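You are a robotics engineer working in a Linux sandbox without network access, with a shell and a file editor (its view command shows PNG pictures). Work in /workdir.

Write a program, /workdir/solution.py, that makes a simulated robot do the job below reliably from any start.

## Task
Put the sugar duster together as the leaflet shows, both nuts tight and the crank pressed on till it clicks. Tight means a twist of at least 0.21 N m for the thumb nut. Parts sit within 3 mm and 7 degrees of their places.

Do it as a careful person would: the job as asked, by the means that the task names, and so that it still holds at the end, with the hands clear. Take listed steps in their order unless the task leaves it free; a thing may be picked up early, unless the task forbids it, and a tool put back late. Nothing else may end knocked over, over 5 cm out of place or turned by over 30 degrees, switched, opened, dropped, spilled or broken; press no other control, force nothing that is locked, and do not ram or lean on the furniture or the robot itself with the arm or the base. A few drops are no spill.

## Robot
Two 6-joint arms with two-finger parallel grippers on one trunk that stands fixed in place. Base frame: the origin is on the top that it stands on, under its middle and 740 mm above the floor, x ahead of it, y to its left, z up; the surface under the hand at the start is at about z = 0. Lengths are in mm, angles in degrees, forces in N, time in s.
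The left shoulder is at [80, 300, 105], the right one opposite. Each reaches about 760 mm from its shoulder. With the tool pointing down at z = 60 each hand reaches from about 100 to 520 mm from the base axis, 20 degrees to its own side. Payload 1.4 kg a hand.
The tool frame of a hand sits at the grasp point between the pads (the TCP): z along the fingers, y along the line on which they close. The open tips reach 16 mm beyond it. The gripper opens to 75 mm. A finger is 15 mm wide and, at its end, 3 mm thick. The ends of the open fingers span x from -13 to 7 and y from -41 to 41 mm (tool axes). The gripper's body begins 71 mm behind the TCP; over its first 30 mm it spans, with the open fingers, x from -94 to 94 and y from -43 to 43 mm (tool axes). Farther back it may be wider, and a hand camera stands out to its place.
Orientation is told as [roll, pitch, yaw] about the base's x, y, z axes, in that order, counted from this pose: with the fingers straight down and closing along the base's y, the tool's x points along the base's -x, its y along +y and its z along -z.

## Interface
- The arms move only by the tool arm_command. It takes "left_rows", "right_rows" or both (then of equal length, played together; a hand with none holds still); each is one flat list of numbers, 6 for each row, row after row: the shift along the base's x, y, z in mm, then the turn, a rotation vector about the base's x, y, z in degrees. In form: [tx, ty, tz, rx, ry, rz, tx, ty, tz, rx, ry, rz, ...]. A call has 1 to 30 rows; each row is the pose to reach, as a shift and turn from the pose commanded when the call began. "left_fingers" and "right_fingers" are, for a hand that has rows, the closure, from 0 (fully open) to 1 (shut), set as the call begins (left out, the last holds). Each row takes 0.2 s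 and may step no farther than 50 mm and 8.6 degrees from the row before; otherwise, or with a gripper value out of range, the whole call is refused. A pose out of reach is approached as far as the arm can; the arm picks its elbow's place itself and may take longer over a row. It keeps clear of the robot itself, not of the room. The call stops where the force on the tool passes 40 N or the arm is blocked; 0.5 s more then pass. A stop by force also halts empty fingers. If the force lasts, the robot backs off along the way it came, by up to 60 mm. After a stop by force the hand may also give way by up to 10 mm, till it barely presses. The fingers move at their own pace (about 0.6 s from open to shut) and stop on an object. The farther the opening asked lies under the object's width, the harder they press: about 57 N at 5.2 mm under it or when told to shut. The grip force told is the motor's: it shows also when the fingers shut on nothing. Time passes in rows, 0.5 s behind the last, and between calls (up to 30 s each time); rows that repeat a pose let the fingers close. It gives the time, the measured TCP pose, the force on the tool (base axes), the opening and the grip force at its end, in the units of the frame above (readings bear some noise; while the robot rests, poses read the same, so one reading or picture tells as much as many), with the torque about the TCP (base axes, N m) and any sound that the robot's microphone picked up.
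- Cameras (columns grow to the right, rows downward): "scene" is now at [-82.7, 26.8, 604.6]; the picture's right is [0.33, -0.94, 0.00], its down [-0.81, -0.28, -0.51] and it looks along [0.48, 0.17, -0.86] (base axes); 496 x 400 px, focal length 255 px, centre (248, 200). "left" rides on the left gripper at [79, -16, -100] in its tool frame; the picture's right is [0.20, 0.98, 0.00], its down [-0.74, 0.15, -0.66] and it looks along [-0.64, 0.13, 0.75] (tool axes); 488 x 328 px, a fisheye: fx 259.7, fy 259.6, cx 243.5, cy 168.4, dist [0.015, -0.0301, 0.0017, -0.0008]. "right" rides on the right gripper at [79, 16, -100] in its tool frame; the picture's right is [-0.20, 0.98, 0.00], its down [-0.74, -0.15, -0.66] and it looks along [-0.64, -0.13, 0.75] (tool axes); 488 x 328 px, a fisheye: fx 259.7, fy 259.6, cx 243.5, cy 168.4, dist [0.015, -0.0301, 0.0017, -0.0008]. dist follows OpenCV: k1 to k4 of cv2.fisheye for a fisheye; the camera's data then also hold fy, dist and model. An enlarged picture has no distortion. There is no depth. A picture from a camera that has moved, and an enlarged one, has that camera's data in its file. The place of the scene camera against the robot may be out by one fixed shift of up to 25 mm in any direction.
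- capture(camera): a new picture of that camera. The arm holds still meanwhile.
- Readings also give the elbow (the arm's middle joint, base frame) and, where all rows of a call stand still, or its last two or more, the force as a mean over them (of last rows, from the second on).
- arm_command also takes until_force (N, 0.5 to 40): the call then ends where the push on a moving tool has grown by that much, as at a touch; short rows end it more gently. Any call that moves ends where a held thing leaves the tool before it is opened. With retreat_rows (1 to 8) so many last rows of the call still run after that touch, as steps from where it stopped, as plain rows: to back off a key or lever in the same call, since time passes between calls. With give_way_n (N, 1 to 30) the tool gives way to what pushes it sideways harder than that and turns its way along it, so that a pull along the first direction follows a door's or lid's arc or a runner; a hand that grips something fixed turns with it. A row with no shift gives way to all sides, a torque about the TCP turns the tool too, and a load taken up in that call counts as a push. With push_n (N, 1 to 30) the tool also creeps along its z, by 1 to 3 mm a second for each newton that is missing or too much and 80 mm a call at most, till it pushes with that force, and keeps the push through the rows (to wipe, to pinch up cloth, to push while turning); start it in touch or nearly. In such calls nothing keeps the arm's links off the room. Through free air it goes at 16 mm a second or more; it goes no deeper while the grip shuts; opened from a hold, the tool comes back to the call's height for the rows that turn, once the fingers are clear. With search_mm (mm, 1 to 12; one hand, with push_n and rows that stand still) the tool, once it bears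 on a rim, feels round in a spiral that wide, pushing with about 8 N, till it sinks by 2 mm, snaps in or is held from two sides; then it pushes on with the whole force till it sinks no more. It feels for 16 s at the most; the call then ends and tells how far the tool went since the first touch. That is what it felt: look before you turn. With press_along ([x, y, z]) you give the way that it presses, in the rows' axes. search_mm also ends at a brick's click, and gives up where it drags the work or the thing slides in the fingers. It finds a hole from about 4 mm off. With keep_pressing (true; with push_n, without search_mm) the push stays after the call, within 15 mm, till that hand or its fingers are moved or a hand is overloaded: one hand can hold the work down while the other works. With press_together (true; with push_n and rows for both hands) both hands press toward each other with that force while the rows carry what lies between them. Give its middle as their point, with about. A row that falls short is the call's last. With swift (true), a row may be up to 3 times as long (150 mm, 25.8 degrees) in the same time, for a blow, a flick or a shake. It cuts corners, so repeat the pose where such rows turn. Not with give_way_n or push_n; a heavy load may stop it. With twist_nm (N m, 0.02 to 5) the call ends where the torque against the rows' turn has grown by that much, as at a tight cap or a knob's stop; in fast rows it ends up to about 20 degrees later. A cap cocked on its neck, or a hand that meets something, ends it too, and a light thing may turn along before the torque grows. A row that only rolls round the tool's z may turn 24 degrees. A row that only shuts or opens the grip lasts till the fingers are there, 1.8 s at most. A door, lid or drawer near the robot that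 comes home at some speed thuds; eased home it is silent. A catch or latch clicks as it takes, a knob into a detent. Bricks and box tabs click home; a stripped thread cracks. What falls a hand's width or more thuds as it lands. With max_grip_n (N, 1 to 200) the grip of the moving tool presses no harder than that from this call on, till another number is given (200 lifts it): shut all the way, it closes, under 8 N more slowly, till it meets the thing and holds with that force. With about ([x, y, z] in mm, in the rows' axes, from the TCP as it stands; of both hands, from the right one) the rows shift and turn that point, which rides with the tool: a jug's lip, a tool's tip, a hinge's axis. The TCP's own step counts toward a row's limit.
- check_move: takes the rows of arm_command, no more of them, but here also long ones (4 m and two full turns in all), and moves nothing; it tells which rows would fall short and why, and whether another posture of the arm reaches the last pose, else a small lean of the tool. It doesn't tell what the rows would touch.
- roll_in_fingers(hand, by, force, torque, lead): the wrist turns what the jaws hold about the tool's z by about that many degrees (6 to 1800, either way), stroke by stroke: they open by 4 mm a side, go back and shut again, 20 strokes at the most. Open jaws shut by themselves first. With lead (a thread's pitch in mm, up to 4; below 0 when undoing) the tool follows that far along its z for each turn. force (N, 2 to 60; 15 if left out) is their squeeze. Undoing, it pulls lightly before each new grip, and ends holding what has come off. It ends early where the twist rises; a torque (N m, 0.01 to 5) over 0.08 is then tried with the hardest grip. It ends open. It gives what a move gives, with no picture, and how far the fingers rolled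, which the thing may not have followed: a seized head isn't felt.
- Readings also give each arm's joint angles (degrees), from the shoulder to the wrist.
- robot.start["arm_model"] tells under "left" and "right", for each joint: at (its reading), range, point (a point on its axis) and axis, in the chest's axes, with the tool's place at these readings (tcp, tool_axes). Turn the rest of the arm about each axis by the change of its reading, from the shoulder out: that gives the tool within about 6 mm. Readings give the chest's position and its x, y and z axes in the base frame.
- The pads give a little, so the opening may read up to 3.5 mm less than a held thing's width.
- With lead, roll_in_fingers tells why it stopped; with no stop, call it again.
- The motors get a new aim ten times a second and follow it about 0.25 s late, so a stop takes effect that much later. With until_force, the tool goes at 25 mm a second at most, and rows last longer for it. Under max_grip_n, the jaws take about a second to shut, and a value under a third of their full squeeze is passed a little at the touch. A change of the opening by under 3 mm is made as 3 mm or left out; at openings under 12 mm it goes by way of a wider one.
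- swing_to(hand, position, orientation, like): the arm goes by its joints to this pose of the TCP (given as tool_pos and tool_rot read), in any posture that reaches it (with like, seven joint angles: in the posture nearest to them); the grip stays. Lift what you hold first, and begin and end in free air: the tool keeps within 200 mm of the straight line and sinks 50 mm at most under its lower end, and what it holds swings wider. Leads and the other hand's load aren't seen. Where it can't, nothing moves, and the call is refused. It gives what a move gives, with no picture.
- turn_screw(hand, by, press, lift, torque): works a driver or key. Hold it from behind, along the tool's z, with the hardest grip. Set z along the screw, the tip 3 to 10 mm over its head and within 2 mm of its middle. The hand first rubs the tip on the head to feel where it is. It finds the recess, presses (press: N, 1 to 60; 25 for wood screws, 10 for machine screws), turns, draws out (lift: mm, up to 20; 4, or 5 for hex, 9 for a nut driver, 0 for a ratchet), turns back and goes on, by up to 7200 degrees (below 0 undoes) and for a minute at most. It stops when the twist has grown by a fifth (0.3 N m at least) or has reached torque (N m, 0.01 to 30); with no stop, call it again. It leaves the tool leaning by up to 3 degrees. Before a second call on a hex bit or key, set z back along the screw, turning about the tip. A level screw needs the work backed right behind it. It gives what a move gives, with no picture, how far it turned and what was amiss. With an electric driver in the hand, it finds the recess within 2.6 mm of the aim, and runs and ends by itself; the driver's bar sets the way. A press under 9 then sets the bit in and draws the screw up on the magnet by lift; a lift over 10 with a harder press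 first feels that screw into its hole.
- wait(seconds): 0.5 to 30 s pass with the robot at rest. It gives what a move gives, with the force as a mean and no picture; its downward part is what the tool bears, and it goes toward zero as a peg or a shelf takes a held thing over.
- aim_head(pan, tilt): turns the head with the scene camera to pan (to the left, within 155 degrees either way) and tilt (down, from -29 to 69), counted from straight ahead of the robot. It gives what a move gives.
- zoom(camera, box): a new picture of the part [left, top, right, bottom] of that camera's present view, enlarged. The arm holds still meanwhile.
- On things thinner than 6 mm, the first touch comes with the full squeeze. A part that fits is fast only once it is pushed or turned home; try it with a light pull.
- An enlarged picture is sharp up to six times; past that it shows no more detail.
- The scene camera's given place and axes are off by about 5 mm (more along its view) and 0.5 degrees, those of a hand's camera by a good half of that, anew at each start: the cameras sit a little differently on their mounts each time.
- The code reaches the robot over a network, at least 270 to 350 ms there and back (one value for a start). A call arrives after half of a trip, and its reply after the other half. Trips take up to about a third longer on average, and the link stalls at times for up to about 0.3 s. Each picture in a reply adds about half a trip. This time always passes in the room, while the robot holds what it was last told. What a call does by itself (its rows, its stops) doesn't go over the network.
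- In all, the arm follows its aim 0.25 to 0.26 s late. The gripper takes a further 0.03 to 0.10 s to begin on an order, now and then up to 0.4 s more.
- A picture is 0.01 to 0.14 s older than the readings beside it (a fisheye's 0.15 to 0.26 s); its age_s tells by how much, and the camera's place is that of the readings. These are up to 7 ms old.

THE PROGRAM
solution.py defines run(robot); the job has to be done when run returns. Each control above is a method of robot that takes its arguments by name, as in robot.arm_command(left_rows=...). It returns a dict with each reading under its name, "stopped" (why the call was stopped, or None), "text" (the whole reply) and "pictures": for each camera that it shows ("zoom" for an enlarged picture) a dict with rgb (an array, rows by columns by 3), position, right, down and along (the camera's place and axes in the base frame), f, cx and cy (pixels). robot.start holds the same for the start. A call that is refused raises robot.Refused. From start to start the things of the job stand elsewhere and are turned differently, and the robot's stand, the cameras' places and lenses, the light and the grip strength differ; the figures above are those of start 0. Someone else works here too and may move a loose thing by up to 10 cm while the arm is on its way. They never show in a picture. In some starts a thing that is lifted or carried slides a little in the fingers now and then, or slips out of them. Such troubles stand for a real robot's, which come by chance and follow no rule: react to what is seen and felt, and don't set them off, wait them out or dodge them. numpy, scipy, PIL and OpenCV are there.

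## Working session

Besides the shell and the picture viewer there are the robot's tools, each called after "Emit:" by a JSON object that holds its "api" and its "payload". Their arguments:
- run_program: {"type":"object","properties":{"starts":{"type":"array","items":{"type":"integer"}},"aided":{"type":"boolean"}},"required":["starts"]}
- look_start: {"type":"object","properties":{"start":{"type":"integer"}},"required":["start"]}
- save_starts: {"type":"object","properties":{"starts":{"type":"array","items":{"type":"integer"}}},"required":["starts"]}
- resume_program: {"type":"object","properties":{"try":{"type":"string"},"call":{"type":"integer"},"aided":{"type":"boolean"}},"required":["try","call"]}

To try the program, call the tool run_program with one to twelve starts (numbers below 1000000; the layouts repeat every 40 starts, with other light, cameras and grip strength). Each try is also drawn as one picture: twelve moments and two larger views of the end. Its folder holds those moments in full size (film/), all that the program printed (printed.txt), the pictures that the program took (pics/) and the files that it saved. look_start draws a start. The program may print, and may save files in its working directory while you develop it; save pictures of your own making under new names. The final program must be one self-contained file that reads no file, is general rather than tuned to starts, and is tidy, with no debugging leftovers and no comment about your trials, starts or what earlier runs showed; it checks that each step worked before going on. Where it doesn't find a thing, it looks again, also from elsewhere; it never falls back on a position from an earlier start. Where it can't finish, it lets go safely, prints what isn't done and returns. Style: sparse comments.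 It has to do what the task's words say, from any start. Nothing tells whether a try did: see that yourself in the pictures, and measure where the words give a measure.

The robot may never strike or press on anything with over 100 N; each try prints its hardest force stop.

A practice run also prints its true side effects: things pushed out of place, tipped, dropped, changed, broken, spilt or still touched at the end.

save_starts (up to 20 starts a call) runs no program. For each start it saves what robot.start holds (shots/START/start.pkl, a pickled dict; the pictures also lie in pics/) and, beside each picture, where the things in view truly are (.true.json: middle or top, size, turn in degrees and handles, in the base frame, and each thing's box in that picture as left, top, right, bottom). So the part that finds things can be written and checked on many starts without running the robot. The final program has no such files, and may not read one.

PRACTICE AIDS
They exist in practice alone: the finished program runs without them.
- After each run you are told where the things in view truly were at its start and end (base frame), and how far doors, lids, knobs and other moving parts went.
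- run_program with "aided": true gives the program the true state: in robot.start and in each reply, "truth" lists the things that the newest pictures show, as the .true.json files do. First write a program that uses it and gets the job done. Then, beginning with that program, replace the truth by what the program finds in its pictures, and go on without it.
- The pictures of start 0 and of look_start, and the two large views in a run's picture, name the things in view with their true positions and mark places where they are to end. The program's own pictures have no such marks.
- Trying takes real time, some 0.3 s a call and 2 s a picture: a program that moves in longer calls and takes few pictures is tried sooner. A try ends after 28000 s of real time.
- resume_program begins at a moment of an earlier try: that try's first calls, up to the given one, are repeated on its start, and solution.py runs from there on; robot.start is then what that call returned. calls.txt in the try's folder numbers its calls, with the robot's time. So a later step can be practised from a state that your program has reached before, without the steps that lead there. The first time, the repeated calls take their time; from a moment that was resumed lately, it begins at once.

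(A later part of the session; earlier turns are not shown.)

```bash
cd /workdir && cat src/e_arm.py src/g_plan.py
```

```text
# ---------------------------------------------------------------- the arms

DOWN = np.diag([-1., 1, -1])
LOWEST, HIGHEST = np.array([-148, -88, 22, -88, 2, -118]), np.array([173, 118, 175, 88, 178, 118])
STIFFNESS = np.radians([80, 80, 80, 10, 10, 10])  # N m per degree
SLIDING = np.array([.33, 1.15, .65, .65, .7, .5])  # lag of a joint that moves
STICKING = np.array([.55, 1.6, .95, .85, .95, .8])  # lag at which it breaks loose
LEAST_STEP = np.array([.3, .6, .3, .2, .2, .3])
SCATTER = np.array([.08, .25, .12, .07, .07, .1])  # of the place where a joint stops
BENDING = np.array([0, .035, .1, .26, 1.4, 0])  # degrees per N m between motor and link
# Unknown at the start: the joints' zeros, the place of the arm's root and that of its camera.
ARM_ERRORS = np.array([1.5, .8, 1, 3.5, 3, 3.5, 10, 6, 4, .5, .7, .01, 1.8, 1.8, 1.8, .25, .25, .25])
TIP = np.array([.5, 0, 16])


def tool_axes(azimuth, tilt):
    return turn(2, azimuth) @ turn(1, -tilt) @ DOWN


def finger(side, growth=0):
    rings = ((16, -5, 3), (-40, -62, 19), (-62, -97, 25))
    return np.array([(x, side * y, z + growth) for z, back, thick in rings
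                     for x in (back - growth, 6.5 + growth) for y in (-growth / 2, thick + growth)])


FINGERS = {side: Shape().solid(Hull(finger(side, 1.5))) for side in (-1, 1)}


class Arm:
    """One arm. Joint angles q are as read; poses T are true ones, by way of the fitted errors."""

    def __init__(self, robot, hand):
        self.robot, self.hand = robot, hand
        s = self.side = 1 if hand == 'left' else -1
        self.root = pose((60, 300 * s, 0))
        self.mount = pose((78.3, -16.2 * s, -99.6),
                          axes([.203 * s, .979, 0], [-.739, .153 * s, -.656], [-.643, .133 * s, .755]))
        self.lens = robot.start['pictures'][hand]
        self.errors, self.sag, self.way = np.zeros(len(ARM_ERRORS)), np.zeros(6), np.zeros(6)
        self.note(robot.start)
        self.aim, self.stop, self.adrift = self.q, '', False

    def chain(self, q):
        s = self.side
        A = turn(2, -s * q[0])
        B, C, D = (A @ turn(1, a) for a in (q[1], q[1] + q[2] - 90, q[1] + q[2] + q[3] - 180))
        E = D @ turn(0, s * (q[4] - 90))
        F = E @ turn(2, s * q[5])
        points = np.cumsum([self.root[:3, 3] + [0, 0, 105], 20 * A[:, 0], 264 * B[:, 2], C @ [245, 0, 60],
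                            -74 * D[:, 2], np.zeros(3)], axis=0)
        hinges = np.array([-s * A[:, 2], A[:, 1], A[:, 1], A[:, 1], s * D[:, 0], s * E[:, 2]])
        return pose(points[5] + F @ [-44.05, 0, -166.27], F @ DOWN), points, hinges

    def solve(self, T):
        s, F = self.side, T[:3, :3] @ DOWN
        wrist = T[:3, 3] + F @ [44.05, 0, 166.27] - self.root[:3, 3] - [0, 0, 105]
        heading = np.degrees(np.arctan2(wrist[1], wrist[0]))
        G = turn(2, -heading) @ F
        pitch, forearm = np.arctan2(G[0, 2], G[2, 2]), np.hypot(245, 60)
        x, z = np.hypot(*wrist[:2]) - 20 + 74 * np.sin(pitch), wrist[2] + 74 * np.cos(pitch)
        bend = np.arccos(np.clip((x * x + z * z - 264 ** 2 - forearm ** 2) / (2 * 264 * forearm), -1, 1))
        q2 = np.arctan2(x, z) - np.arctan2(forearm * np.sin(bend), 264 + forearm * np.cos(bend))
        q3 = bend + np.arctan2(60, 245)
        return np.degrees([np.radians(-s * heading), q2, q3, pitch + np.pi - q2 - q3,
                           np.pi / 2 - s * np.arcsin(np.clip(G[1, 2], -1, 1)), s * np.arctan2(G[1, 0], G[1, 1])])

    def droop(self, q):
        T, P, hinges = self.chain(q)
        centres = np.r_[(P[:4] + P[1:5]) / 2, [P[4], P[4] + 70 * T[:3, 2]]]
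        masses = np.array([0, 1, 1, .4, .4, .7])
        levers = np.array([masses[j:] @ (centres[j:] - P[j]) for j in range(6)])
        return BENDING * 9.81e-3 * (levers[:, 0] * hinges[:, 1] - levers[:, 1] * hinges[:, 0])

    def tool(self, q=None, errors=None):
        q, errors = self.q if q is None else q, self.errors if errors is None else errors
        return self.root @ expm(errors[6:12]) @ inv(self.root) @ self.chain(q + errors[:6] + self.droop(q))[0]

    def camera(self, q=None, errors=None):
        return self.tool(q, errors) @ self.mount @ expm((self.errors if errors is None else errors)[12:])

    def joints(self, T, exact=True):
        q = self.solve(self.root @ inv(self.root @ expm(self.errors[6:12])) @ T) - self.errors[:6]
        return q - self.droop(q) if exact else q

    def leeway(self, q):
        """Degrees to spare before a joint ends, or the wrist comes over the first axis."""
        wrist = 20 + np.array([264, 252, 74]) @ np.sin(np.radians(np.cumsum(q[1:4]) - [0, 13.8, 0]))
        return min((q - LOWEST).min(), (HIGHEST - q).min(), (wrist - 40) / 4)

    def note(self, reply):
        R = Rotation.from_euler('xyz', reply[self.hand + '_tool_rot'], degrees=True).as_matrix() @ DOWN
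        T, angles = pose(reply[self.hand + '_tool_pos'], R), np.delete(reply[self.hand + '_joint angles'], 2)
        read, P, hinges = self.chain(angles)
        J = np.r_[np.radians(np.cross(hinges, T[:3, 3] - P)).T, hinges.T, 2.5 * np.eye(6)]
        gap = np.r_[(T - read)[:3, 3], logm(T @ inv(read))[3:], np.zeros(6)]
        self.q = angles + np.linalg.lstsq(J, gap, rcond=None)[0]
        self.opening, self.reply = reply[self.hand + '_opening'], reply
        self.force = np.array(reply[self.hand + '_wrist_force'])
        self.torque = np.array(reply[self.hand + '_wrist_torque'])

    def anchor(self):
        """Makes the robot's commanded pose the aim again, which a stop leaves a little off."""
        T = self.chain(self.aim)[0]
        angles = Rotation.from_matrix(T[:3, :3] @ DOWN).as_euler('xyz', degrees=True)
        try:
            self.note(self.robot.swing_to(hand=self.hand, position=T[:3, 3].tolist(), orientation=angles.tolist(),
                                          like=np.insert(self.aim, 2, 0).tolist()))
            self.sag, self.adrift = np.zeros(6), False
        except self.robot.Refused:
            log('anchor refused')
        log('anchor', self.aim - self.q, self.reply['time_s'])

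    def send(self, aims, opening=None, **options):
        """Commands the joint angles one row each, with more rows where a step is too long."""
        path = [self.aim]
        for q in aims:
            step = logm(inv(self.chain(path[-1])[0]) @ self.chain(q)[0])
            n = 1 + int(max(norm(step[:3]) / 44, norm(step[3:]) / 7.6))
            path += list(np.linspace(path[-1], q, n + 1)[1:])
        if opening is not None:
            options[self.hand + '_fingers'] = float(np.clip(1 - opening / 75, 0, 1))
        for i in range(1, len(path), 30):
            start, rows = self.chain(self.aim)[0], []
            for q in path[i:i + 30]:
                T = self.chain(q)[0]
                rows += [*(T - start)[:3, 3].tolist(), *logm(T @ inv(start))[3:].tolist()]
            self.note(self.robot.arm_command(**{self.hand + '_rows': rows}, **options))
            self.stop = self.reply['stopped'] or 'out of reach' * ('out of reach' in self.reply['text'])
            self.aim = self.q if self.stop else q
            if self.stop:
                self.adrift = True
                raise Trouble(f'the {self.hand} arm stopped: {self.stop}')

    def follow(self, path, hold=1, learn=True, **options):
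        """Moves through the joint angles, leading each joint by its friction lag."""
        aims, last, moved = [], self.q, np.zeros(6)
        for q in path:
            moved = np.where((q - last) * moved < 0, 0, moved) + q - last
            self.way, last = np.where(np.abs(moved) > .15, np.sign(moved), self.way), q
            aims.append(np.clip(q + self.sag + SLIDING * self.way, LOWEST + 2, HIGHEST - 2))
        self.send(aims + aims[-1:] * hold, **options)
        if learn:
            self.sag += np.where(np.abs(moved) > 1, np.clip(last - self.q, -.6, .6) * .7, 0)

    def slide(self, T, pace=8, **options):
        """Moves the tool in a straight line, by the pace in each row."""
        start = self.tool()
        step = logm(inv(start) @ T)
        n = 1 + int(max(norm(step[:3]), 5 * norm(step[3:])) / pace)
        self.follow([self.joints(start @ expm(step * (i + 1) / n)) for i in range(n)], **options)

    def rates(self, point):
        """How far a point that rides with the tool moves and turns for a degree of each joint."""
        _, P, hinges = self.chain(self.q + self.errors[:6])
        return np.r_[np.radians(np.cross(hinges, point - self.errors[6:9] - P)).T, hinges.T]

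    def miss(self, G, goal):
        T = self.tool() @ G
        return np.r_[(goal - T)[:3, 3], logm(goal @ inv(T))[3:]]

    def nudge(self, G, goal, weights, learn=True):
        """One step of the tool's frame G toward the goal, by those joints that can make it cleanly."""
        J, miss = self.rates(goal[:3, 3]) * weights[:, None], self.miss(G, goal) * weights
        least, step = miss @ miss, np.zeros(6)
        for used in itertools.product((0, 1), repeat=6):
            trial = np.linalg.lstsq(J * used, miss, rcond=None)[0] * used
            trial = np.sign(trial) * np.maximum(np.abs(trial), LEAST_STEP)
            scatter = SCATTER * used * np.where(trial * self.way < 0, 1.5, 1) * norm(J, axis=0)
            cost = np.sum((miss - J @ trial) ** 2) + scatter @ scatter + .03 * sum(used)
            if cost < least:
                least, step = cost, trial
        if not step.any():
            return False
        q, way = self.q, np.sign(step)
        aim = q + self.sag + step + SLIDING * way
        self.send([q + self.sag + way * np.maximum(STICKING, SLIDING + np.abs(step) / 2), aim, aim])
        self.way = np.where(way, way, self.way)
        log('     nudge', step, 'got', self.q - q, 'miss', self.miss(G, goal))
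        if learn:
            self.sag += np.abs(way) * np.clip(q + step - self.q, -.4, .4) * .6
        return True

    def approach(self, G, goal, weights, heights, tries=4):
        """Comes down over the goal through the heights, and evens out at the last."""
        for height in heights:
            self.nudge(G, raised(goal, height), weights)
        for _ in range(tries):
            if not self.nudge(G, raised(goal, heights[-1]), weights * [1, 1, .5, 1, 1, 1]):
                break

    def lead(self, point, force, twist=0):
        """The joints' lead that makes the point press down with the force and turn with the twist."""
        J = self.rates(point)
        return (-force * np.degrees(J[2]) / 1000 + twist * J[5]) / STIFFNESS

    def grip(self, opening, **options):
        self.send([self.aim] * 2, opening=opening, **options)

    def relax(self, opening):
        self.send([self.q + self.sag] * 2, opening=opening, max_grip_n=200)

    def fingers(self):
        T = self.tool()
        return [(shape, T @ pose((0, side * self.opening / 2, 0))) for side, shape in FINGERS.items()]

    def look(self, points, border=.06):
        """An enlarged picture that takes in the points."""
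        T, lens = self.camera(), self.lens
        C = apply(inv(T), points)
        u = np.clip(C[:, :2] / np.maximum(C[:, 2:], 1), [-1.2, -1.15], [1.2, 1.15])
        middle, half = (u.min(0) + u.max(0)) / 2, np.ptp(u, axis=0).max() / 2 + border
        ends = middle + [[-half, 0], [half, 0]]
        ends *= (np.arctan(norm(ends, axis=1)) / norm(ends, axis=1))[:, None]
        (left, a), (right, b) = np.clip(ends * lens['f'] + [lens['cx'], lens['cy']], 0, [488, 326])
        box = [int(min(left, 448)), int((a + b) / 2), int(max(right, 40)), int((a + b) / 2) + 2]
        return View(self.robot.zoom(camera=self.hand, box=box)['pictures']['zoom'], T)


# ---------------------------------------------------------------- keeping clear

def finger_points():
    top, points = finger(1), []
    for k in np.linspace(0, 2, 15):
        i = min(int(k ** 1.5 / 2 ** .5), 1)
        ring = top[4 * i:4 * i + 4] + (k ** 1.5 / 2 ** .5 - i) * (top[4 * i + 4:4 * i + 8] - top[4 * i:4 * i + 4])
        for a, b in ((0, 2), (1, 3)):
            points += list(np.linspace(ring[a], ring[b], 2 + int(norm(ring[a] - ring[b]) / 14)))
    return np.array(points)


FINGER_POINTS = finger_points()
HAND_BALLS = np.array([(x, y, -78, 23) for x in (-80, -56, -32, -8) for y in (-28, 0, 28)]
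                      + [(-44, 0, -115, 36), (-44, 0, -160, 40), (-82, 0, -105, 22)])
CAMERA_BALLS = np.array([(86, -17, -109, 23)] + [(x, -12, -115, 13) for x in (-5, 15, 35, 55)])
RISES = [(0, 0), (-4, -2), (-2, -8), (-8, -4), (0, -18), (-14, -5), (-12, -14), (0, -35), (-24, -4), (-24, -18),
         (-12, -35), (-40, 0), (-40, -20)]  # of shoulder and elbow
PEDESTAL = Hull(np.r_[corners(24, 110, 0), corners(24, 110, 56), corners(54, 54, 62)])


def hand_balls(arm, T, opening, load=None):
    """The hand at this pose, and the points of its load, as rows of centre and radius."""
    fingers = np.c_[FINGER_POINTS + [0, opening / 2, 0], np.zeros(len(FINGER_POINTS))]
    hand = [fingers, fingers * [1, -1, 1, 1], HAND_BALLS, CAMERA_BALLS * [1, arm.side, 1, 1]]
    hand = np.vstack(hand if load is None else hand + [np.c_[load, np.zeros(len(load))]])
    return np.c_[apply(T, hand[:, :3]), hand[:, 3]]


def link_balls(arm, q):
    _, P, hinges = arm.chain(q + arm.errors[:6])
    centres = [*np.linspace(P[2], P[3], 6), P[4] + 62 * arm.side * hinges[4] + .3 * (P[3] - P[4])]
    return np.c_[centres + arm.errors[6:9], np.full(len(centres), 50)]


def balls(arm, q, opening, load=None):
    return np.r_[hand_balls(arm, arm.tool(q), opening, load), link_balls(arm, q)]


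def own_gap(arm, q, opening):
    """How much nearer to its own shoulder and upper arm the robot would let the hand come."""
    if q[2] < 115:
        return 99
    T, P, _ = arm.chain(q)
    hand, along = hand_balls(arm, T, opening), (P[2] - P[1]) / 264
    C = hand[:, :3] - P[1]
    gaps = [norm(C, axis=1) - 49, norm(C - np.outer(np.clip(C @ along, 0, 264), along), axis=1) - 40,
            PEDESTAL.distance(hand[:, :3] - arm.root[:3, 3])]
    return (gaps - .7 * hand[:, 3]).min()


def clearances(sets, things, most=20):
    """The least distance of each set of balls to the table and to each of the things."""
    B = np.array(sets)
    flat = B.reshape(-1, 4)
    gaps = np.full((len(things) + 1, len(flat)), float(most))
    gaps[0] = np.minimum(flat[:, 2] - flat[:, 3], most)
    for gap, thing in zip(gaps[1:], things):
        box = thing.box()
        low, high = box.min(0) - most, box.max(0) + most
        near = np.flatnonzero(((flat[:, :3] + flat[:, 3:] > low) & (flat[:, :3] - flat[:, 3:] < high)).all(1))
        if len(near):
            gap[near] = np.minimum(thing.kind.shape.distance(apply(inv(thing.T), flat[near, :3])) - flat[near, 3], most)
    return gaps.reshape(len(gaps), *B.shape[:2]).min(2).T


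def stance_costs(arm, stances, openings, things):
    """What speaks against each stance: tool poses to pass through, with the fingers working at the first."""
    costs = np.full(len(stances), np.inf)
    joints = [[arm.joints(T, exact=False) for T in stance] for stance in stances]
    leeway = np.array([min(arm.leeway(q) for q in qs) for qs in joints])
    own = np.array([min(own_gap(arm, q, openings[1]) for q in qs) if spare > 3 else 0 for qs, spare in zip(joints, leeway)])
    able = np.flatnonzero(own > 7)
    if len(able):
        sweep = np.linspace(*openings, 4)[:-1]
        gaps = clearances([np.vstack([hand_balls(arm, T, openings[1]) for T in stances[i]]
                                     + [hand_balls(arm, stances[i][0], opening) for opening in sweep]
                                     + [link_balls(arm, joints[i][0])]) for i in able], things)
        first = np.array([joints[i][0] for i in able])
        costs[able] = (np.where(gaps.min(1) > .8, .25 * (np.maximum(8 - gaps, 0) ** 2).sum(1), np.inf)
                       + .08 * np.maximum(14 - leeway[able], 0) ** 2 + .08 * np.maximum(22 - own[able], 0) ** 2
                       + .03 * np.abs(first[:, 4] - 90) + .01 * np.abs(first[:, 5]))
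    return costs


def steps(a, b):
    n = int(np.ceil(np.abs((b - a) / [3.5, 3.5, 4, 6, 6, 8]).max()))
    return list(np.linspace(a, b, n + 1)[1:])


def route(arm, start, goal, things, load=None, wanted=16):
    """Joint angles from the start to the goal, rising no more than the things ask for, and their least gap."""
    options = []
    for shoulder, elbow in RISES:
        rise = np.array([0, shoulder, elbow, -shoulder - elbow, 0, 0])
        high = [np.clip(q + rise, np.minimum(LOWEST + 4, q), np.maximum(HIGHEST - 4, q)) for q in (start, goal)]
        for way in high, [high[0], goal], [start, high[1]]:
            stops, path = [start, *way, goal], [start]
            for a, b in zip(stops, stops[1:]):
                path += steps(a, b)
            gaps = clearances([balls(arm, q, arm.opening, load) for q in path], things).min(1)
            gaps = np.minimum(gaps, [min(own_gap(arm, q, arm.opening) - 4, 10 * arm.leeway(q)) for q in path])
            between = gaps[1:-1].min(initial=99)
            options.append((between - min(wanted, gaps[0] - 1, gaps[-1] - 1), between - min(gaps[0] - 1, 0), path[1:]))
            if options[-1][0] >= 0:
                return path[1:], options[-1][1]
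    _, gap, path = max(options, key=lambda option: option[0])
    return path, gap
```

```bash
cd /workdir && cat src/h_bench.py src/d_parts.py
```

```text
# ---------------------------------------------------------------- the bench

FOLDED, PARKED = np.array([0., -30, 105, 10, 90, 0]), np.array([0., -30, 105, -60, 90, 0])
KIT = [RING, PAN, GRID, COLUMN, COLUMN, BRIDGE, NUT, NUT, COLLAR, TUBE, CUP, PADDLE, LID, BUSH, CRANK]
HEAD_AIMS = [(0, 47), (30, 47), (-30, 47), (-38, 68), (0, 68), (38, 68), (52, 47), (-52, 47)]
HIDDEN_SPOTS = [(85, 90), (40, 290), (150, -10), (300, 260), (0, 420), (480, 150), (330, -50), (130, -220)]


class Bench:
    """What is known of the things on the table, and the ways to look at them."""

    def __init__(self, robot):
        self.robot = robot
        self.arms = [Arm(robot, 'left'), Arm(robot, 'right')]
        self.calibration, self.head_shift = Calibration(self.arms), np.zeros(3)
        self.trunk = [Thing(POST, pose())] + [Thing(SHOULDER, arm.root) for arm in self.arms]
        self.base, self.room, self.load, self.last, self.tries = None, None, None, None, 0
        self.loose, self.built, self.trays, self.holders, self.views = [], [], {}, [], []

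    def furniture(self):
        return [*self.trays.values(), *self.holders, *([self.room] if self.room else [])]

    def things(self):
        return self.trunk + self.furniture() + self.loose + self.built

    def grounded(self, thing):
        """The thing's pose without the error in height and lean that a sighting leaves."""
        ground = {BRIDGE: 12}.get(thing.kind, self.ground_at(thing.T))
        return upright(*thing.T[:2, 3], ground, yaw_of(thing.T)) if abs(thing.T[2, 3] - ground) < 7 else thing.T

    def covers(self, arm=None, but=()):
        near = self.loose + self.built + self.holders + ([self.load.thing] if self.load else [])
        return (arm.fingers() if arm else []) + [t.item() for t in near if t not in but]

    def move_assembly(self, T):
        shift = T @ inv(self.base.T)
        for thing in self.built:
            thing.T = shift @ thing.T

    def park(self, arm):
        if np.abs(arm.q - PARKED).max() > 8:
            arm.follow(route(arm, arm.q, FOLDED, self.things())[0] + steps(FOLDED, PARKED), learn=False)
        if arm.adrift:
            arm.anchor()

    def park_idle(self):
        for arm in self.arms:
            if not self.load or arm is not self.load.plan.arm:
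                self.park(arm)

    def travel(self, arm, q, **options):
        self.park(self.arms[1 - self.arms.index(arm)])
        if arm.adrift and not self.load:
            self.park(arm)
        load = self.load and apply(self.load.T, self.load.thing.kind.shape.outline(np.array([0, 0, 999]), 12)[0])
        start = FOLDED if np.abs(arm.q - PARKED).max() <= 8 else arm.q
        path, gap = route(arm, start, q, self.things(), load)
        if gap < 0:
            raise Trouble('there is no clear way for the arm')
        arm.follow(steps(arm.q, start) + path or [q], hold=3, **options)

    def head_view(self, pan, tilt):
        self.robot.aim_head(pan=float(pan), tilt=float(tilt))
        picture = self.robot.zoom(camera='scene', box=[149, 120, 347, 280])['pictures']['zoom']
        R = axes(picture['right'], picture['down'], picture['along'])
        return View(picture, pose(self.head_shift + picture['position'], R))

    def vantages(self, arm, point, count):
        """Postures well over the table from which the hand camera has the point in view, lower ones if need be."""
        rng, options = np.random.default_rng(len(self.calibration.sightings) + self.tries), []
        heading = np.degrees(np.arctan2(*(point - arm.root[:3, 3])[1::-1]))
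        for width, floor in [(60, 160)] * 2000 + [(120, 130)] * 6000:
            R = tool_axes(heading + rng.uniform(-width, width), rng.uniform(-5, 45)) @ turn(2, rng.uniform(-width, width))
            sight = R @ [rng.uniform(-.45, -.2), rng.uniform(-width, width) / 300, .94] * rng.uniform(240, 420)
            q = arm.joints(pose(point - sight - R @ arm.mount[:3, 3], R), exact=False)
            if arm.leeway(q) < 5 or abs(q[4] - 90) > 55 or abs(q[0]) > 100:
                continue
            upper_arm = np.linspace(arm.root[:3, 3], arm.chain(q)[1][2], 8)
            blocked = norm(np.linspace(point, point - sight, 12)[:, None] - upper_arm, axis=2).min() < 75
            hand = balls(arm, q, 75)
            if (not blocked and hand[:, 2].min() > floor and own_gap(arm, q, 75) > 20
                    and clearances([hand], self.things(), 40).min() > 39):
                options.append(q)
                if len(options) == count:
                    break
        return options

    def hand_view(self, arm, point, radius):
        options = self.vantages(arm, point, 25)
        if not options:
            return None
        self.travel(arm, min(options, key=lambda q: norm(q - arm.q) / 200 + arm.camera(q)[2, 2]
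                             + norm(arm.camera(q)[:2, 3] - point[:2]) / 150), opening=75)
        return arm.look(point + corners(radius * .7, radius * .7, 10))

    def calibrate(self, arm):
        options, seen = np.array(self.vantages(arm, self.base.T[:3, 3], 80)), []
        for _ in range(min(len(options), 9)):
            apart = norm(options[:, None] - (seen or [options.mean(0)]), axis=2).min(1)
            choice = apart.argmax() if seen else apart.argmin()
            self.travel(arm, options[choice], opening=75)
            view = arm.look(apply(self.calibration.base(), corners(125, 75, 14)), .08 if seen else .2)
            if self.calibration.sight(arm, view, arm.fingers()):
                seen.append(options[choice])
            elif self.follow_base():
                self.calibration.base_is_near(self.base.T)
            options = np.delete(options, choice, 0)
            if len(seen) == 6:
                return
        raise Trouble('the base was not found by the hand camera')

    def head_view_of(self, point):
        x, y, z = point - [-60, 0, 620]
        return self.head_view(np.degrees(np.arctan2(point[1], point[0] + 10)), min(68, np.degrees(np.arctan2(-z, np.hypot(x, y)))))

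    def assembly(self):
        return [(t.kind.shape, inv(self.base.T) @ t.T) for t in self.built]

    def follow_base(self):
        """Looks for the base with the head, and tells whether it has been moved."""
        self.park_idle()
        view, matches = self.head_view_of(self.base.T[:3, 3]), []
        for T in [self.base.T] + likely_places(view, BASE, 0, 4):
            T = upright(*T[:2, 3], 0, yaw_of(self.base.T) + wrap(yaw_of(T) - yaw_of(self.base.T), 180))
            matches.append(Fit(view, self.assembly(), T, spread(8, 8, 1, .15, .15, 3)).best())
        best = max(matches, key=lambda match: match.share * match.count)
        shift = logm(inv(self.base.T) @ best.T)
        log('follow base %.2f/%d' % (best.share, best.count), shift)
        if best.share < .6 or norm(shift[:2]) < 10 and abs(shift[5]) < 3:
            return False
        self.move_assembly(upright(*best.T[:2, 3], 0, yaw_of(best.T)))
        return True

    def missing(self):
        kinds = list(KIT)
        for thing in self.loose + self.built[1:] + ([self.load.thing] if self.load else []):
            kinds.remove(thing.kind)
        return kinds

    def take_stock(self, views, arm=None):
        """Adds the missing parts that the views show."""
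        finds = [f for view in views for kind in set(self.missing()) for f in find(view, kind, self.covers(arm))]
        self.views += views
        for f in sorted(finds, key=lambda f: -f.share * min(f.count, 32) - .01 * f.count):
            thing, middle = f.thing, f.thing.T[None, :3, 3] + [0, 0, 6]
            taken = any(norm((t.T - thing.T)[:2, 3]) < 24 for t in self.loose)
            inside = any(t.kind.shape.distance(apply(inv(t.T), middle))[0] < 4 for t in self.trunk + self.built + [self.room] if t)
            if f.share > .6 and f.count > 24 and thing.kind in self.missing() and not taken and not inside:
                self.loose.append(thing)
                log('found', thing.kind.name, thing.T[:3, 3], '%.2f/%d' % (f.share, f.count))
                self.furnish(thing)

    def furnish(self, thing):
        """The bridge shows where its tray and the leaflet are, and so do the columns in their holders."""
        if thing.kind is BRIDGE and not self.room:
            T = facing_away(upright(*thing.T[:2, 3], 0, yaw_of(thing.T) + 90)) @ pose((-118, 0, 0))
            self.room, self.trays[HOPPER_TRAY] = Thing(ROOM, T), Thing(HOPPER_TRAY, T)
        if thing.kind is COLUMN and len(self.holders) < 2:
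            self.holders.append(Thing(HOLDER, upright(*thing.T[:2, 3], 4, yaw_of(thing.T))))
            if len(self.holders) == 2:
                a, b = (t.T[:2, 3] for t in self.holders)
                T = facing_away(upright(*(a + b) / 2, 0, np.degrees(np.arctan2(*(a - b)[::-1])) + 90))
                self.trays[PAN_TRAY] = Thing(PAN_TRAY, T @ pose((-125, 72.5, 0)))

    def see_tray(self, tray, views, doubt, arm=None):
        cov = spread(doubt, doubt, .5, .02, .02, doubt / 3)
        matches = [Fit(view, [(tray.kind.shape, pose())], tray.T, cov, self.covers(arm)).best(.7, 2) for view in views]
        best = max(matches, key=lambda match: match.share * match.count)
        log('  tray %.2f/%d' % (best.share, best.count), logm(inv(tray.T) @ best.T))
        if best.share > .45 and best.count > 30:
            tray.T = upright(*best.T[:2, 3], 0, yaw_of(best.T))

    def ground_at(self, T):
        """The height of what lies under this place: a tray's floor or the table."""
        on_tray = any((np.abs(apply(inv(t.T), T[:3, 3])[:2]) < TRAY_SIZES[kind]).all() for kind, t in self.trays.items())
        return 4 if on_tray else 0

    def search(self):
        """Looks with the hands at the places that the head may not see, till no part is missing."""
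        for (x, y), arm in itertools.product(HIDDEN_SPOTS, self.arms):
            point = apply(arm.root, [x, y * arm.side, 0])
            if not self.missing():
                break
            wanted = {kind in (RING, PAN, GRID, COLUMN, NUT) for kind in self.missing()}
            if (arm.side > 0) not in wanted or self.room and ROOM.shape.distance(apply(inv(self.room.T), point[None]))[0] < 60:
                continue
            view = self.hand_view(arm, point, 170)
            log('search', arm.hand, point, view is not None)
            self.take_stock([view] if view else [], arm)

    def settle(self):
        self.views = []
        for thing in self.loose:
            thing.T = self.grounded(thing)

    def look_again(self, point):
        """Looks for the missing parts near the point first, then everywhere."""
        self.park_idle()
        self.take_stock([self.head_view_of(point)])
        for arm in sorted(self.arms, key=lambda arm: norm(arm.root[:3, 3] - point)):
            view = self.missing() and self.hand_view(arm, point * [1, 1, 0], 150)
            self.take_stock([view] if view else [], arm)
        if self.missing():
            self.park_idle()
            self.take_stock([self.head_view(*aim) for aim in HEAD_AIMS])
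            self.search()
        self.settle()

    def survey(self):
        self.park_idle()
        views = [self.head_view(*aim) for aim in HEAD_AIMS]
        finds = [f for view in views for f in find(view, BASE, heights=12) if f.share > .65]
        if not finds:
            raise Trouble('the base was not found')
        T = max(finds, key=lambda f: f.share * f.count).thing.T
        self.base = Thing(BASE, upright(*T[:2, 3], 0, yaw_of(T)))
        self.built, self.head_shift[2] = [self.base], -T[2, 3]
        for view in views:
            view.T = raised(view.T, -T[2, 3])
        self.take_stock(views)
        self.calibration.base_is_near(self.base.T)
        for arm in self.arms:
            self.calibrate(arm)
        shift = pose((self.calibration.base() - self.base.T)[:3, 3])
        log('shift', shift[:3, 3], self.head_shift)
        self.base.T, self.head_shift = self.calibration.base(), self.head_shift + shift[:3, 3]
        for thing in self.loose + self.furniture() + views:
            thing.T = shift @ thing.T
        for thing, arm in zip(self.trunk[1:], self.arms):
            thing.T = arm.root @ expm(arm.errors[6:12])
        self.trunk[0].T = pose(np.mean([arm.errors[6:9] for arm in self.arms], axis=0))
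        self.search()
        for tray in self.trays.values():
            self.see_tray(tray, self.views, 6)
        self.settle()


# ---------------------------------------------------------------- the kit

@dataclass
class Grip:
    """The fingers close on this width round a point of the part, their lowest corner at its height."""
    at: tuple
    width: float
    azimuths: tuple = (0,)

    def tool(self, azimuth, tilt):
        x = .5 + tilt / 12
        rise = max((corner - x) * np.sin(np.radians(tilt)) for corner in (-5, 6.5))
        return pose(np.add(self.at, [0, 0, rise]), tool_axes(azimuth, tilt)) @ pose((-x, 0, -16))


@dataclass(eq=False)
class Kind:
    """A sort of part. Its frame is under the middle of its foot; a symmetry of 0 means round."""
    name: str
    shape: Shape
    radius: float
    height: float
    paint: list
    grips: list = field(default_factory=list)
    symmetry: float = 0
    squeeze: float = 200


@dataclass(eq=False)
class Thing:
    kind: Kind
    T: np.ndarray

    def item(self):
        return self.kind.shape, self.T

    def box(self, border=0):
        r = self.kind.radius + border
        t = np.radians(np.arange(0, 360, 45))
        return apply(self.T, [(r * np.cos(a), r * np.sin(a), z) for a in t for z in (0, self.kind.height)])


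SPAN = 98


def base_shape():
    shape = Shape().solid(block(124.7, 74.65, 0, 13.4)).loop(corners(124.7, 74.65, 13.4))
    shape.tube(4, 14, 38).lathe((4, 14), (4, 37), (3, 38))
    for x in (-SPAN, SPAN):
        shape.box(13.85, 13.85, 14, 44, (x, 0), bore=8.3)
    return shape


def ring_shape():
    return Shape().tube(16, 0, 9, 5.45).lathe((16, 0), (16, 9), (5.45, 9), (4.45, 8))


def pan_shape():
    return (Shape().tube(61, 0, 4).tube(62.4, 6, 14, 62).tube(65.7, 19, 20, 64.4).tube(10, 0, 22)
            .lathe((61, 0), (66, 20), (64.4, 20), (60.5, 4), (10, 4), (10, 22), (8, 24)))


def grid_shape():
    shape = Shape().tube(16, 0, 26, 11.5).lathe((16, 0), (16, 26), (11.5, 26)).tube(57, 7.7, 7.75, 55)
    for r in np.linspace(23.5, 56, 5):
        shape.wire(r, 7.75, .6)
    return shape


def column_shape():
    return Shape().box(8, 8, 2, 105).loop(corners(8, 8, 2)).tube(2.9, 105, 123).lathe((2.9, 105), (2.9, 123), (2, 124))


def bridge_shape(r=31.9, bore=22.2, half=13, length=112, hole=3.9):
    shape = Shape().tube(r, 0, 10, bore).lathe((r, 0), (r, 10), (bore, 10), (bore, 0))
    for s in (-1, 1):
        shape.solid(block((length - 26) / 2, half, 0, 10, (s * (length + 26) / 2, 0))).lathe((hole, 10), at=(s * SPAN, 0))
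        for z in (0, 10):
            edge = np.array([(s * x, y, z) for x, y in ((30, -half), (length, -half), (length, half), (30, half))])
            shape.lines += zip(edge, edge[1:])
    return shape


def nut_shape():
    return Shape().tube(7.7, 0, 4).tube(14.2, 4, 14, 3.35).lathe((7.7, 0), (7.7, 4), (14.2, 4), (14.2, 14), (3.35, 14))


def collar_shape(cup=24.4, floor=19):
    return (Shape().tube(21, 2, 16, 17).tube(28, 16, floor, 17).tube(28, floor, 30, cup)
            .lathe((19.1, 0), (21, 2), (21, 16), (28, 16), (28, 30), (cup, 30), (cup, floor), (17, floor)))


def tube_shape():
    return Shape().tube(24, 1, 52, 21).lathe((24, 1), (24, 52), (21, 52), (21, 0))


def cup_shape(bore=17.7, body=20.5, under=46, low=1):
    return (Shape().tube(body, low, under, bore).tube(27, under, 55, bore)
            .lathe((body, low), (body, under), (27, under), (27, 55), (bore, 55)))


def paddle_shape(r=17, fin=14.2, half=1.3, shaft=4, shoulder=79, tip=3):
    shape = Shape().tube(shaft, 0, shoulder).tube(tip, shoulder, 89)
    shape.lathe((shaft, fin), (shaft, shoulder), (tip, shoulder), (tip, 88))
    for yaw in range(0, 360, 60):
        shape.box((r - 4) / 2, half, 0, fin, ((r + 4) / 2, 0), yaw)
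    return shape


def lid_shape():
    return (Shape().tube(17.3, 1, 6, 7.4).tube(27, 6, 16, 7.4)
            .lathe((17.3, 1), (17.3, 6), (27, 6), (27, 16), (7.4, 16)))


def bush_shape():
    return Shape().tube(7, .8, 10, 4.3).tube(12, 10, 20, 4.3).lathe((7, .8), (7, 10), (12, 10), (12, 20), (4.3, 20))


def crank_shape():
    return (Shape().tube(11, 0, 15.2).tube(9, 15, 17.3).lathe((11, 0), (11, 15.2), (9.1, 17.3))
            .box(21.5, 6, 0, 7, (30.5, 0)).tube(5.7, 7, 29.5, at=(46, 0)).tube(7.5, 22, 26, at=(46, 0))
            .lathe((5.7, 7), (8, 25.5), (6, 29.5), at=(46, 0)))


def tray_shape(hx, hy):
    return Shape().solid(block(hx, hy, 0, 12), block(hx - 7, hy - 7, -9, 99)).loop(corners(hx, hy, 12.1))


def room_shape():
    """The leaflet and the walls, as they stand behind and beside the hopper tray."""
    leaflet = Hull([(x, y, z) for y in (-262, 166) for x, z in ((168, 0), (215, 300), (360, 0), (360, 300))])
    return Shape().solid(leaflet).solid(block(200, 1500, 0, 900, (555, 0))).solid(block(1500, 200, 0, 900, (0, -525)))


def dabs(colour, r, z, at=(0, 0)):
    t = np.radians(np.arange(20, 360, 45))
    return [(colour, np.c_[at[0] + r * np.cos(t), at[1] + r * np.sin(t), z + 0 * t])]


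ASKEW = (0, -20, 20, -35, 35, -48, 48)
BASE = Kind('base', base_shape(), 146, 44, [('pale', corners(110, 60, 14)), ('pale', corners(50, 45, 14))], symmetry=180)
RING = Kind('bearing ring', ring_shape(), 16, 9, dabs('pale', 11, 9), [Grip((0, 0, 1.5), 32)])
PAN = Kind('catch pan', pan_shape(), 66, 24, dabs('plain', 35, 4), [Grip((0, 0, 7), 20)])
GRID = Kind('wire grid', grid_shape(), 57, 26, dabs('red', 13.5, 26), [Grip((0, 0, 11), 32)])
COLUMN = Kind('column', column_shape(), 12, 124, dabs('plain', 4, 70), [Grip((0, 0, 78), 16)], 90)
BRIDGE = Kind('bridge', bridge_shape(), 113, 10, dabs('red', 27, 10) + [('red', corners(80, 7, 10))],
              [Grip((0, 0, -1), 64, ASKEW)], 180)
NUT = Kind('thumb nut', nut_shape(), 14, 14, dabs('yellow', 9, 14), [Grip((0, 0, 2.5), 28)])
COLLAR = Kind('spout collar', collar_shape(), 28, 30, dabs('dark', 25, 28), [Grip((0, 0, 19.5), 56)])
TUBE = Kind('hopper tube', tube_shape(), 24, 52, dabs('plain', 22.5, 52), [Grip((0, 0, 28), 48)])
CUP = Kind('sieve cup', cup_shape(), 27, 55, dabs('yellow', 22, 55), [Grip((0, 0, 47), 54)], squeeze=20)
PADDLE = Kind('paddle', paddle_shape(), 17, 89, dabs('plain', 2, 40), [Grip((0, 0, 60), 8, (0, -15, 15, 30))], 60)
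LID = Kind('lid', lid_shape(), 27, 16, dabs('red', 18, 16), [Grip((0, 0, 9), 54)])
BUSH = Kind('bush', bush_shape(), 12, 20, dabs('yellow', 8.5, 20), [Grip((0, 0, 13), 24)])
CRANK = Kind('crank', crank_shape(), 53, 30, dabs('dark', 6, 17) + dabs('red', 3, 24, (46, 0)),
             [Grip((0, 0, 3), 22, ASKEW + tuple(a + 180 for a in ASKEW))], 360)

HOLDER = Kind('holder', Shape().box(14.5, 14.5, 0, 20, bore=9).loop(corners(14.5, 14.5, 0)), 21, 20, [], symmetry=90)
HOPPER_TRAY = Kind('hopper tray', tray_shape(160, 135).solid(block(17, 4, 0, 12, (118, 70))).solid(
    block(17, 4, 0, 12, (118, -70))), 210, 13, [], symmetry=180)
PAN_TRAY = Kind('pan tray', tray_shape(160, 145), 216, 13, [], symmetry=180)
TRAY_SIZES = {HOPPER_TRAY: (160, 135), PAN_TRAY: (160, 145)}
ROOM = Kind('room', room_shape(), 2000, 900, [])
POST = Kind('post', Shape().tube(54, 0, 70).tube(44, 0, 700), 50, 700, [])
SHOULDER = Kind('shoulder', Shape().tube(52, 0, 150).solid(block(38, 102, 0, 21)), 110, 150, [])
```

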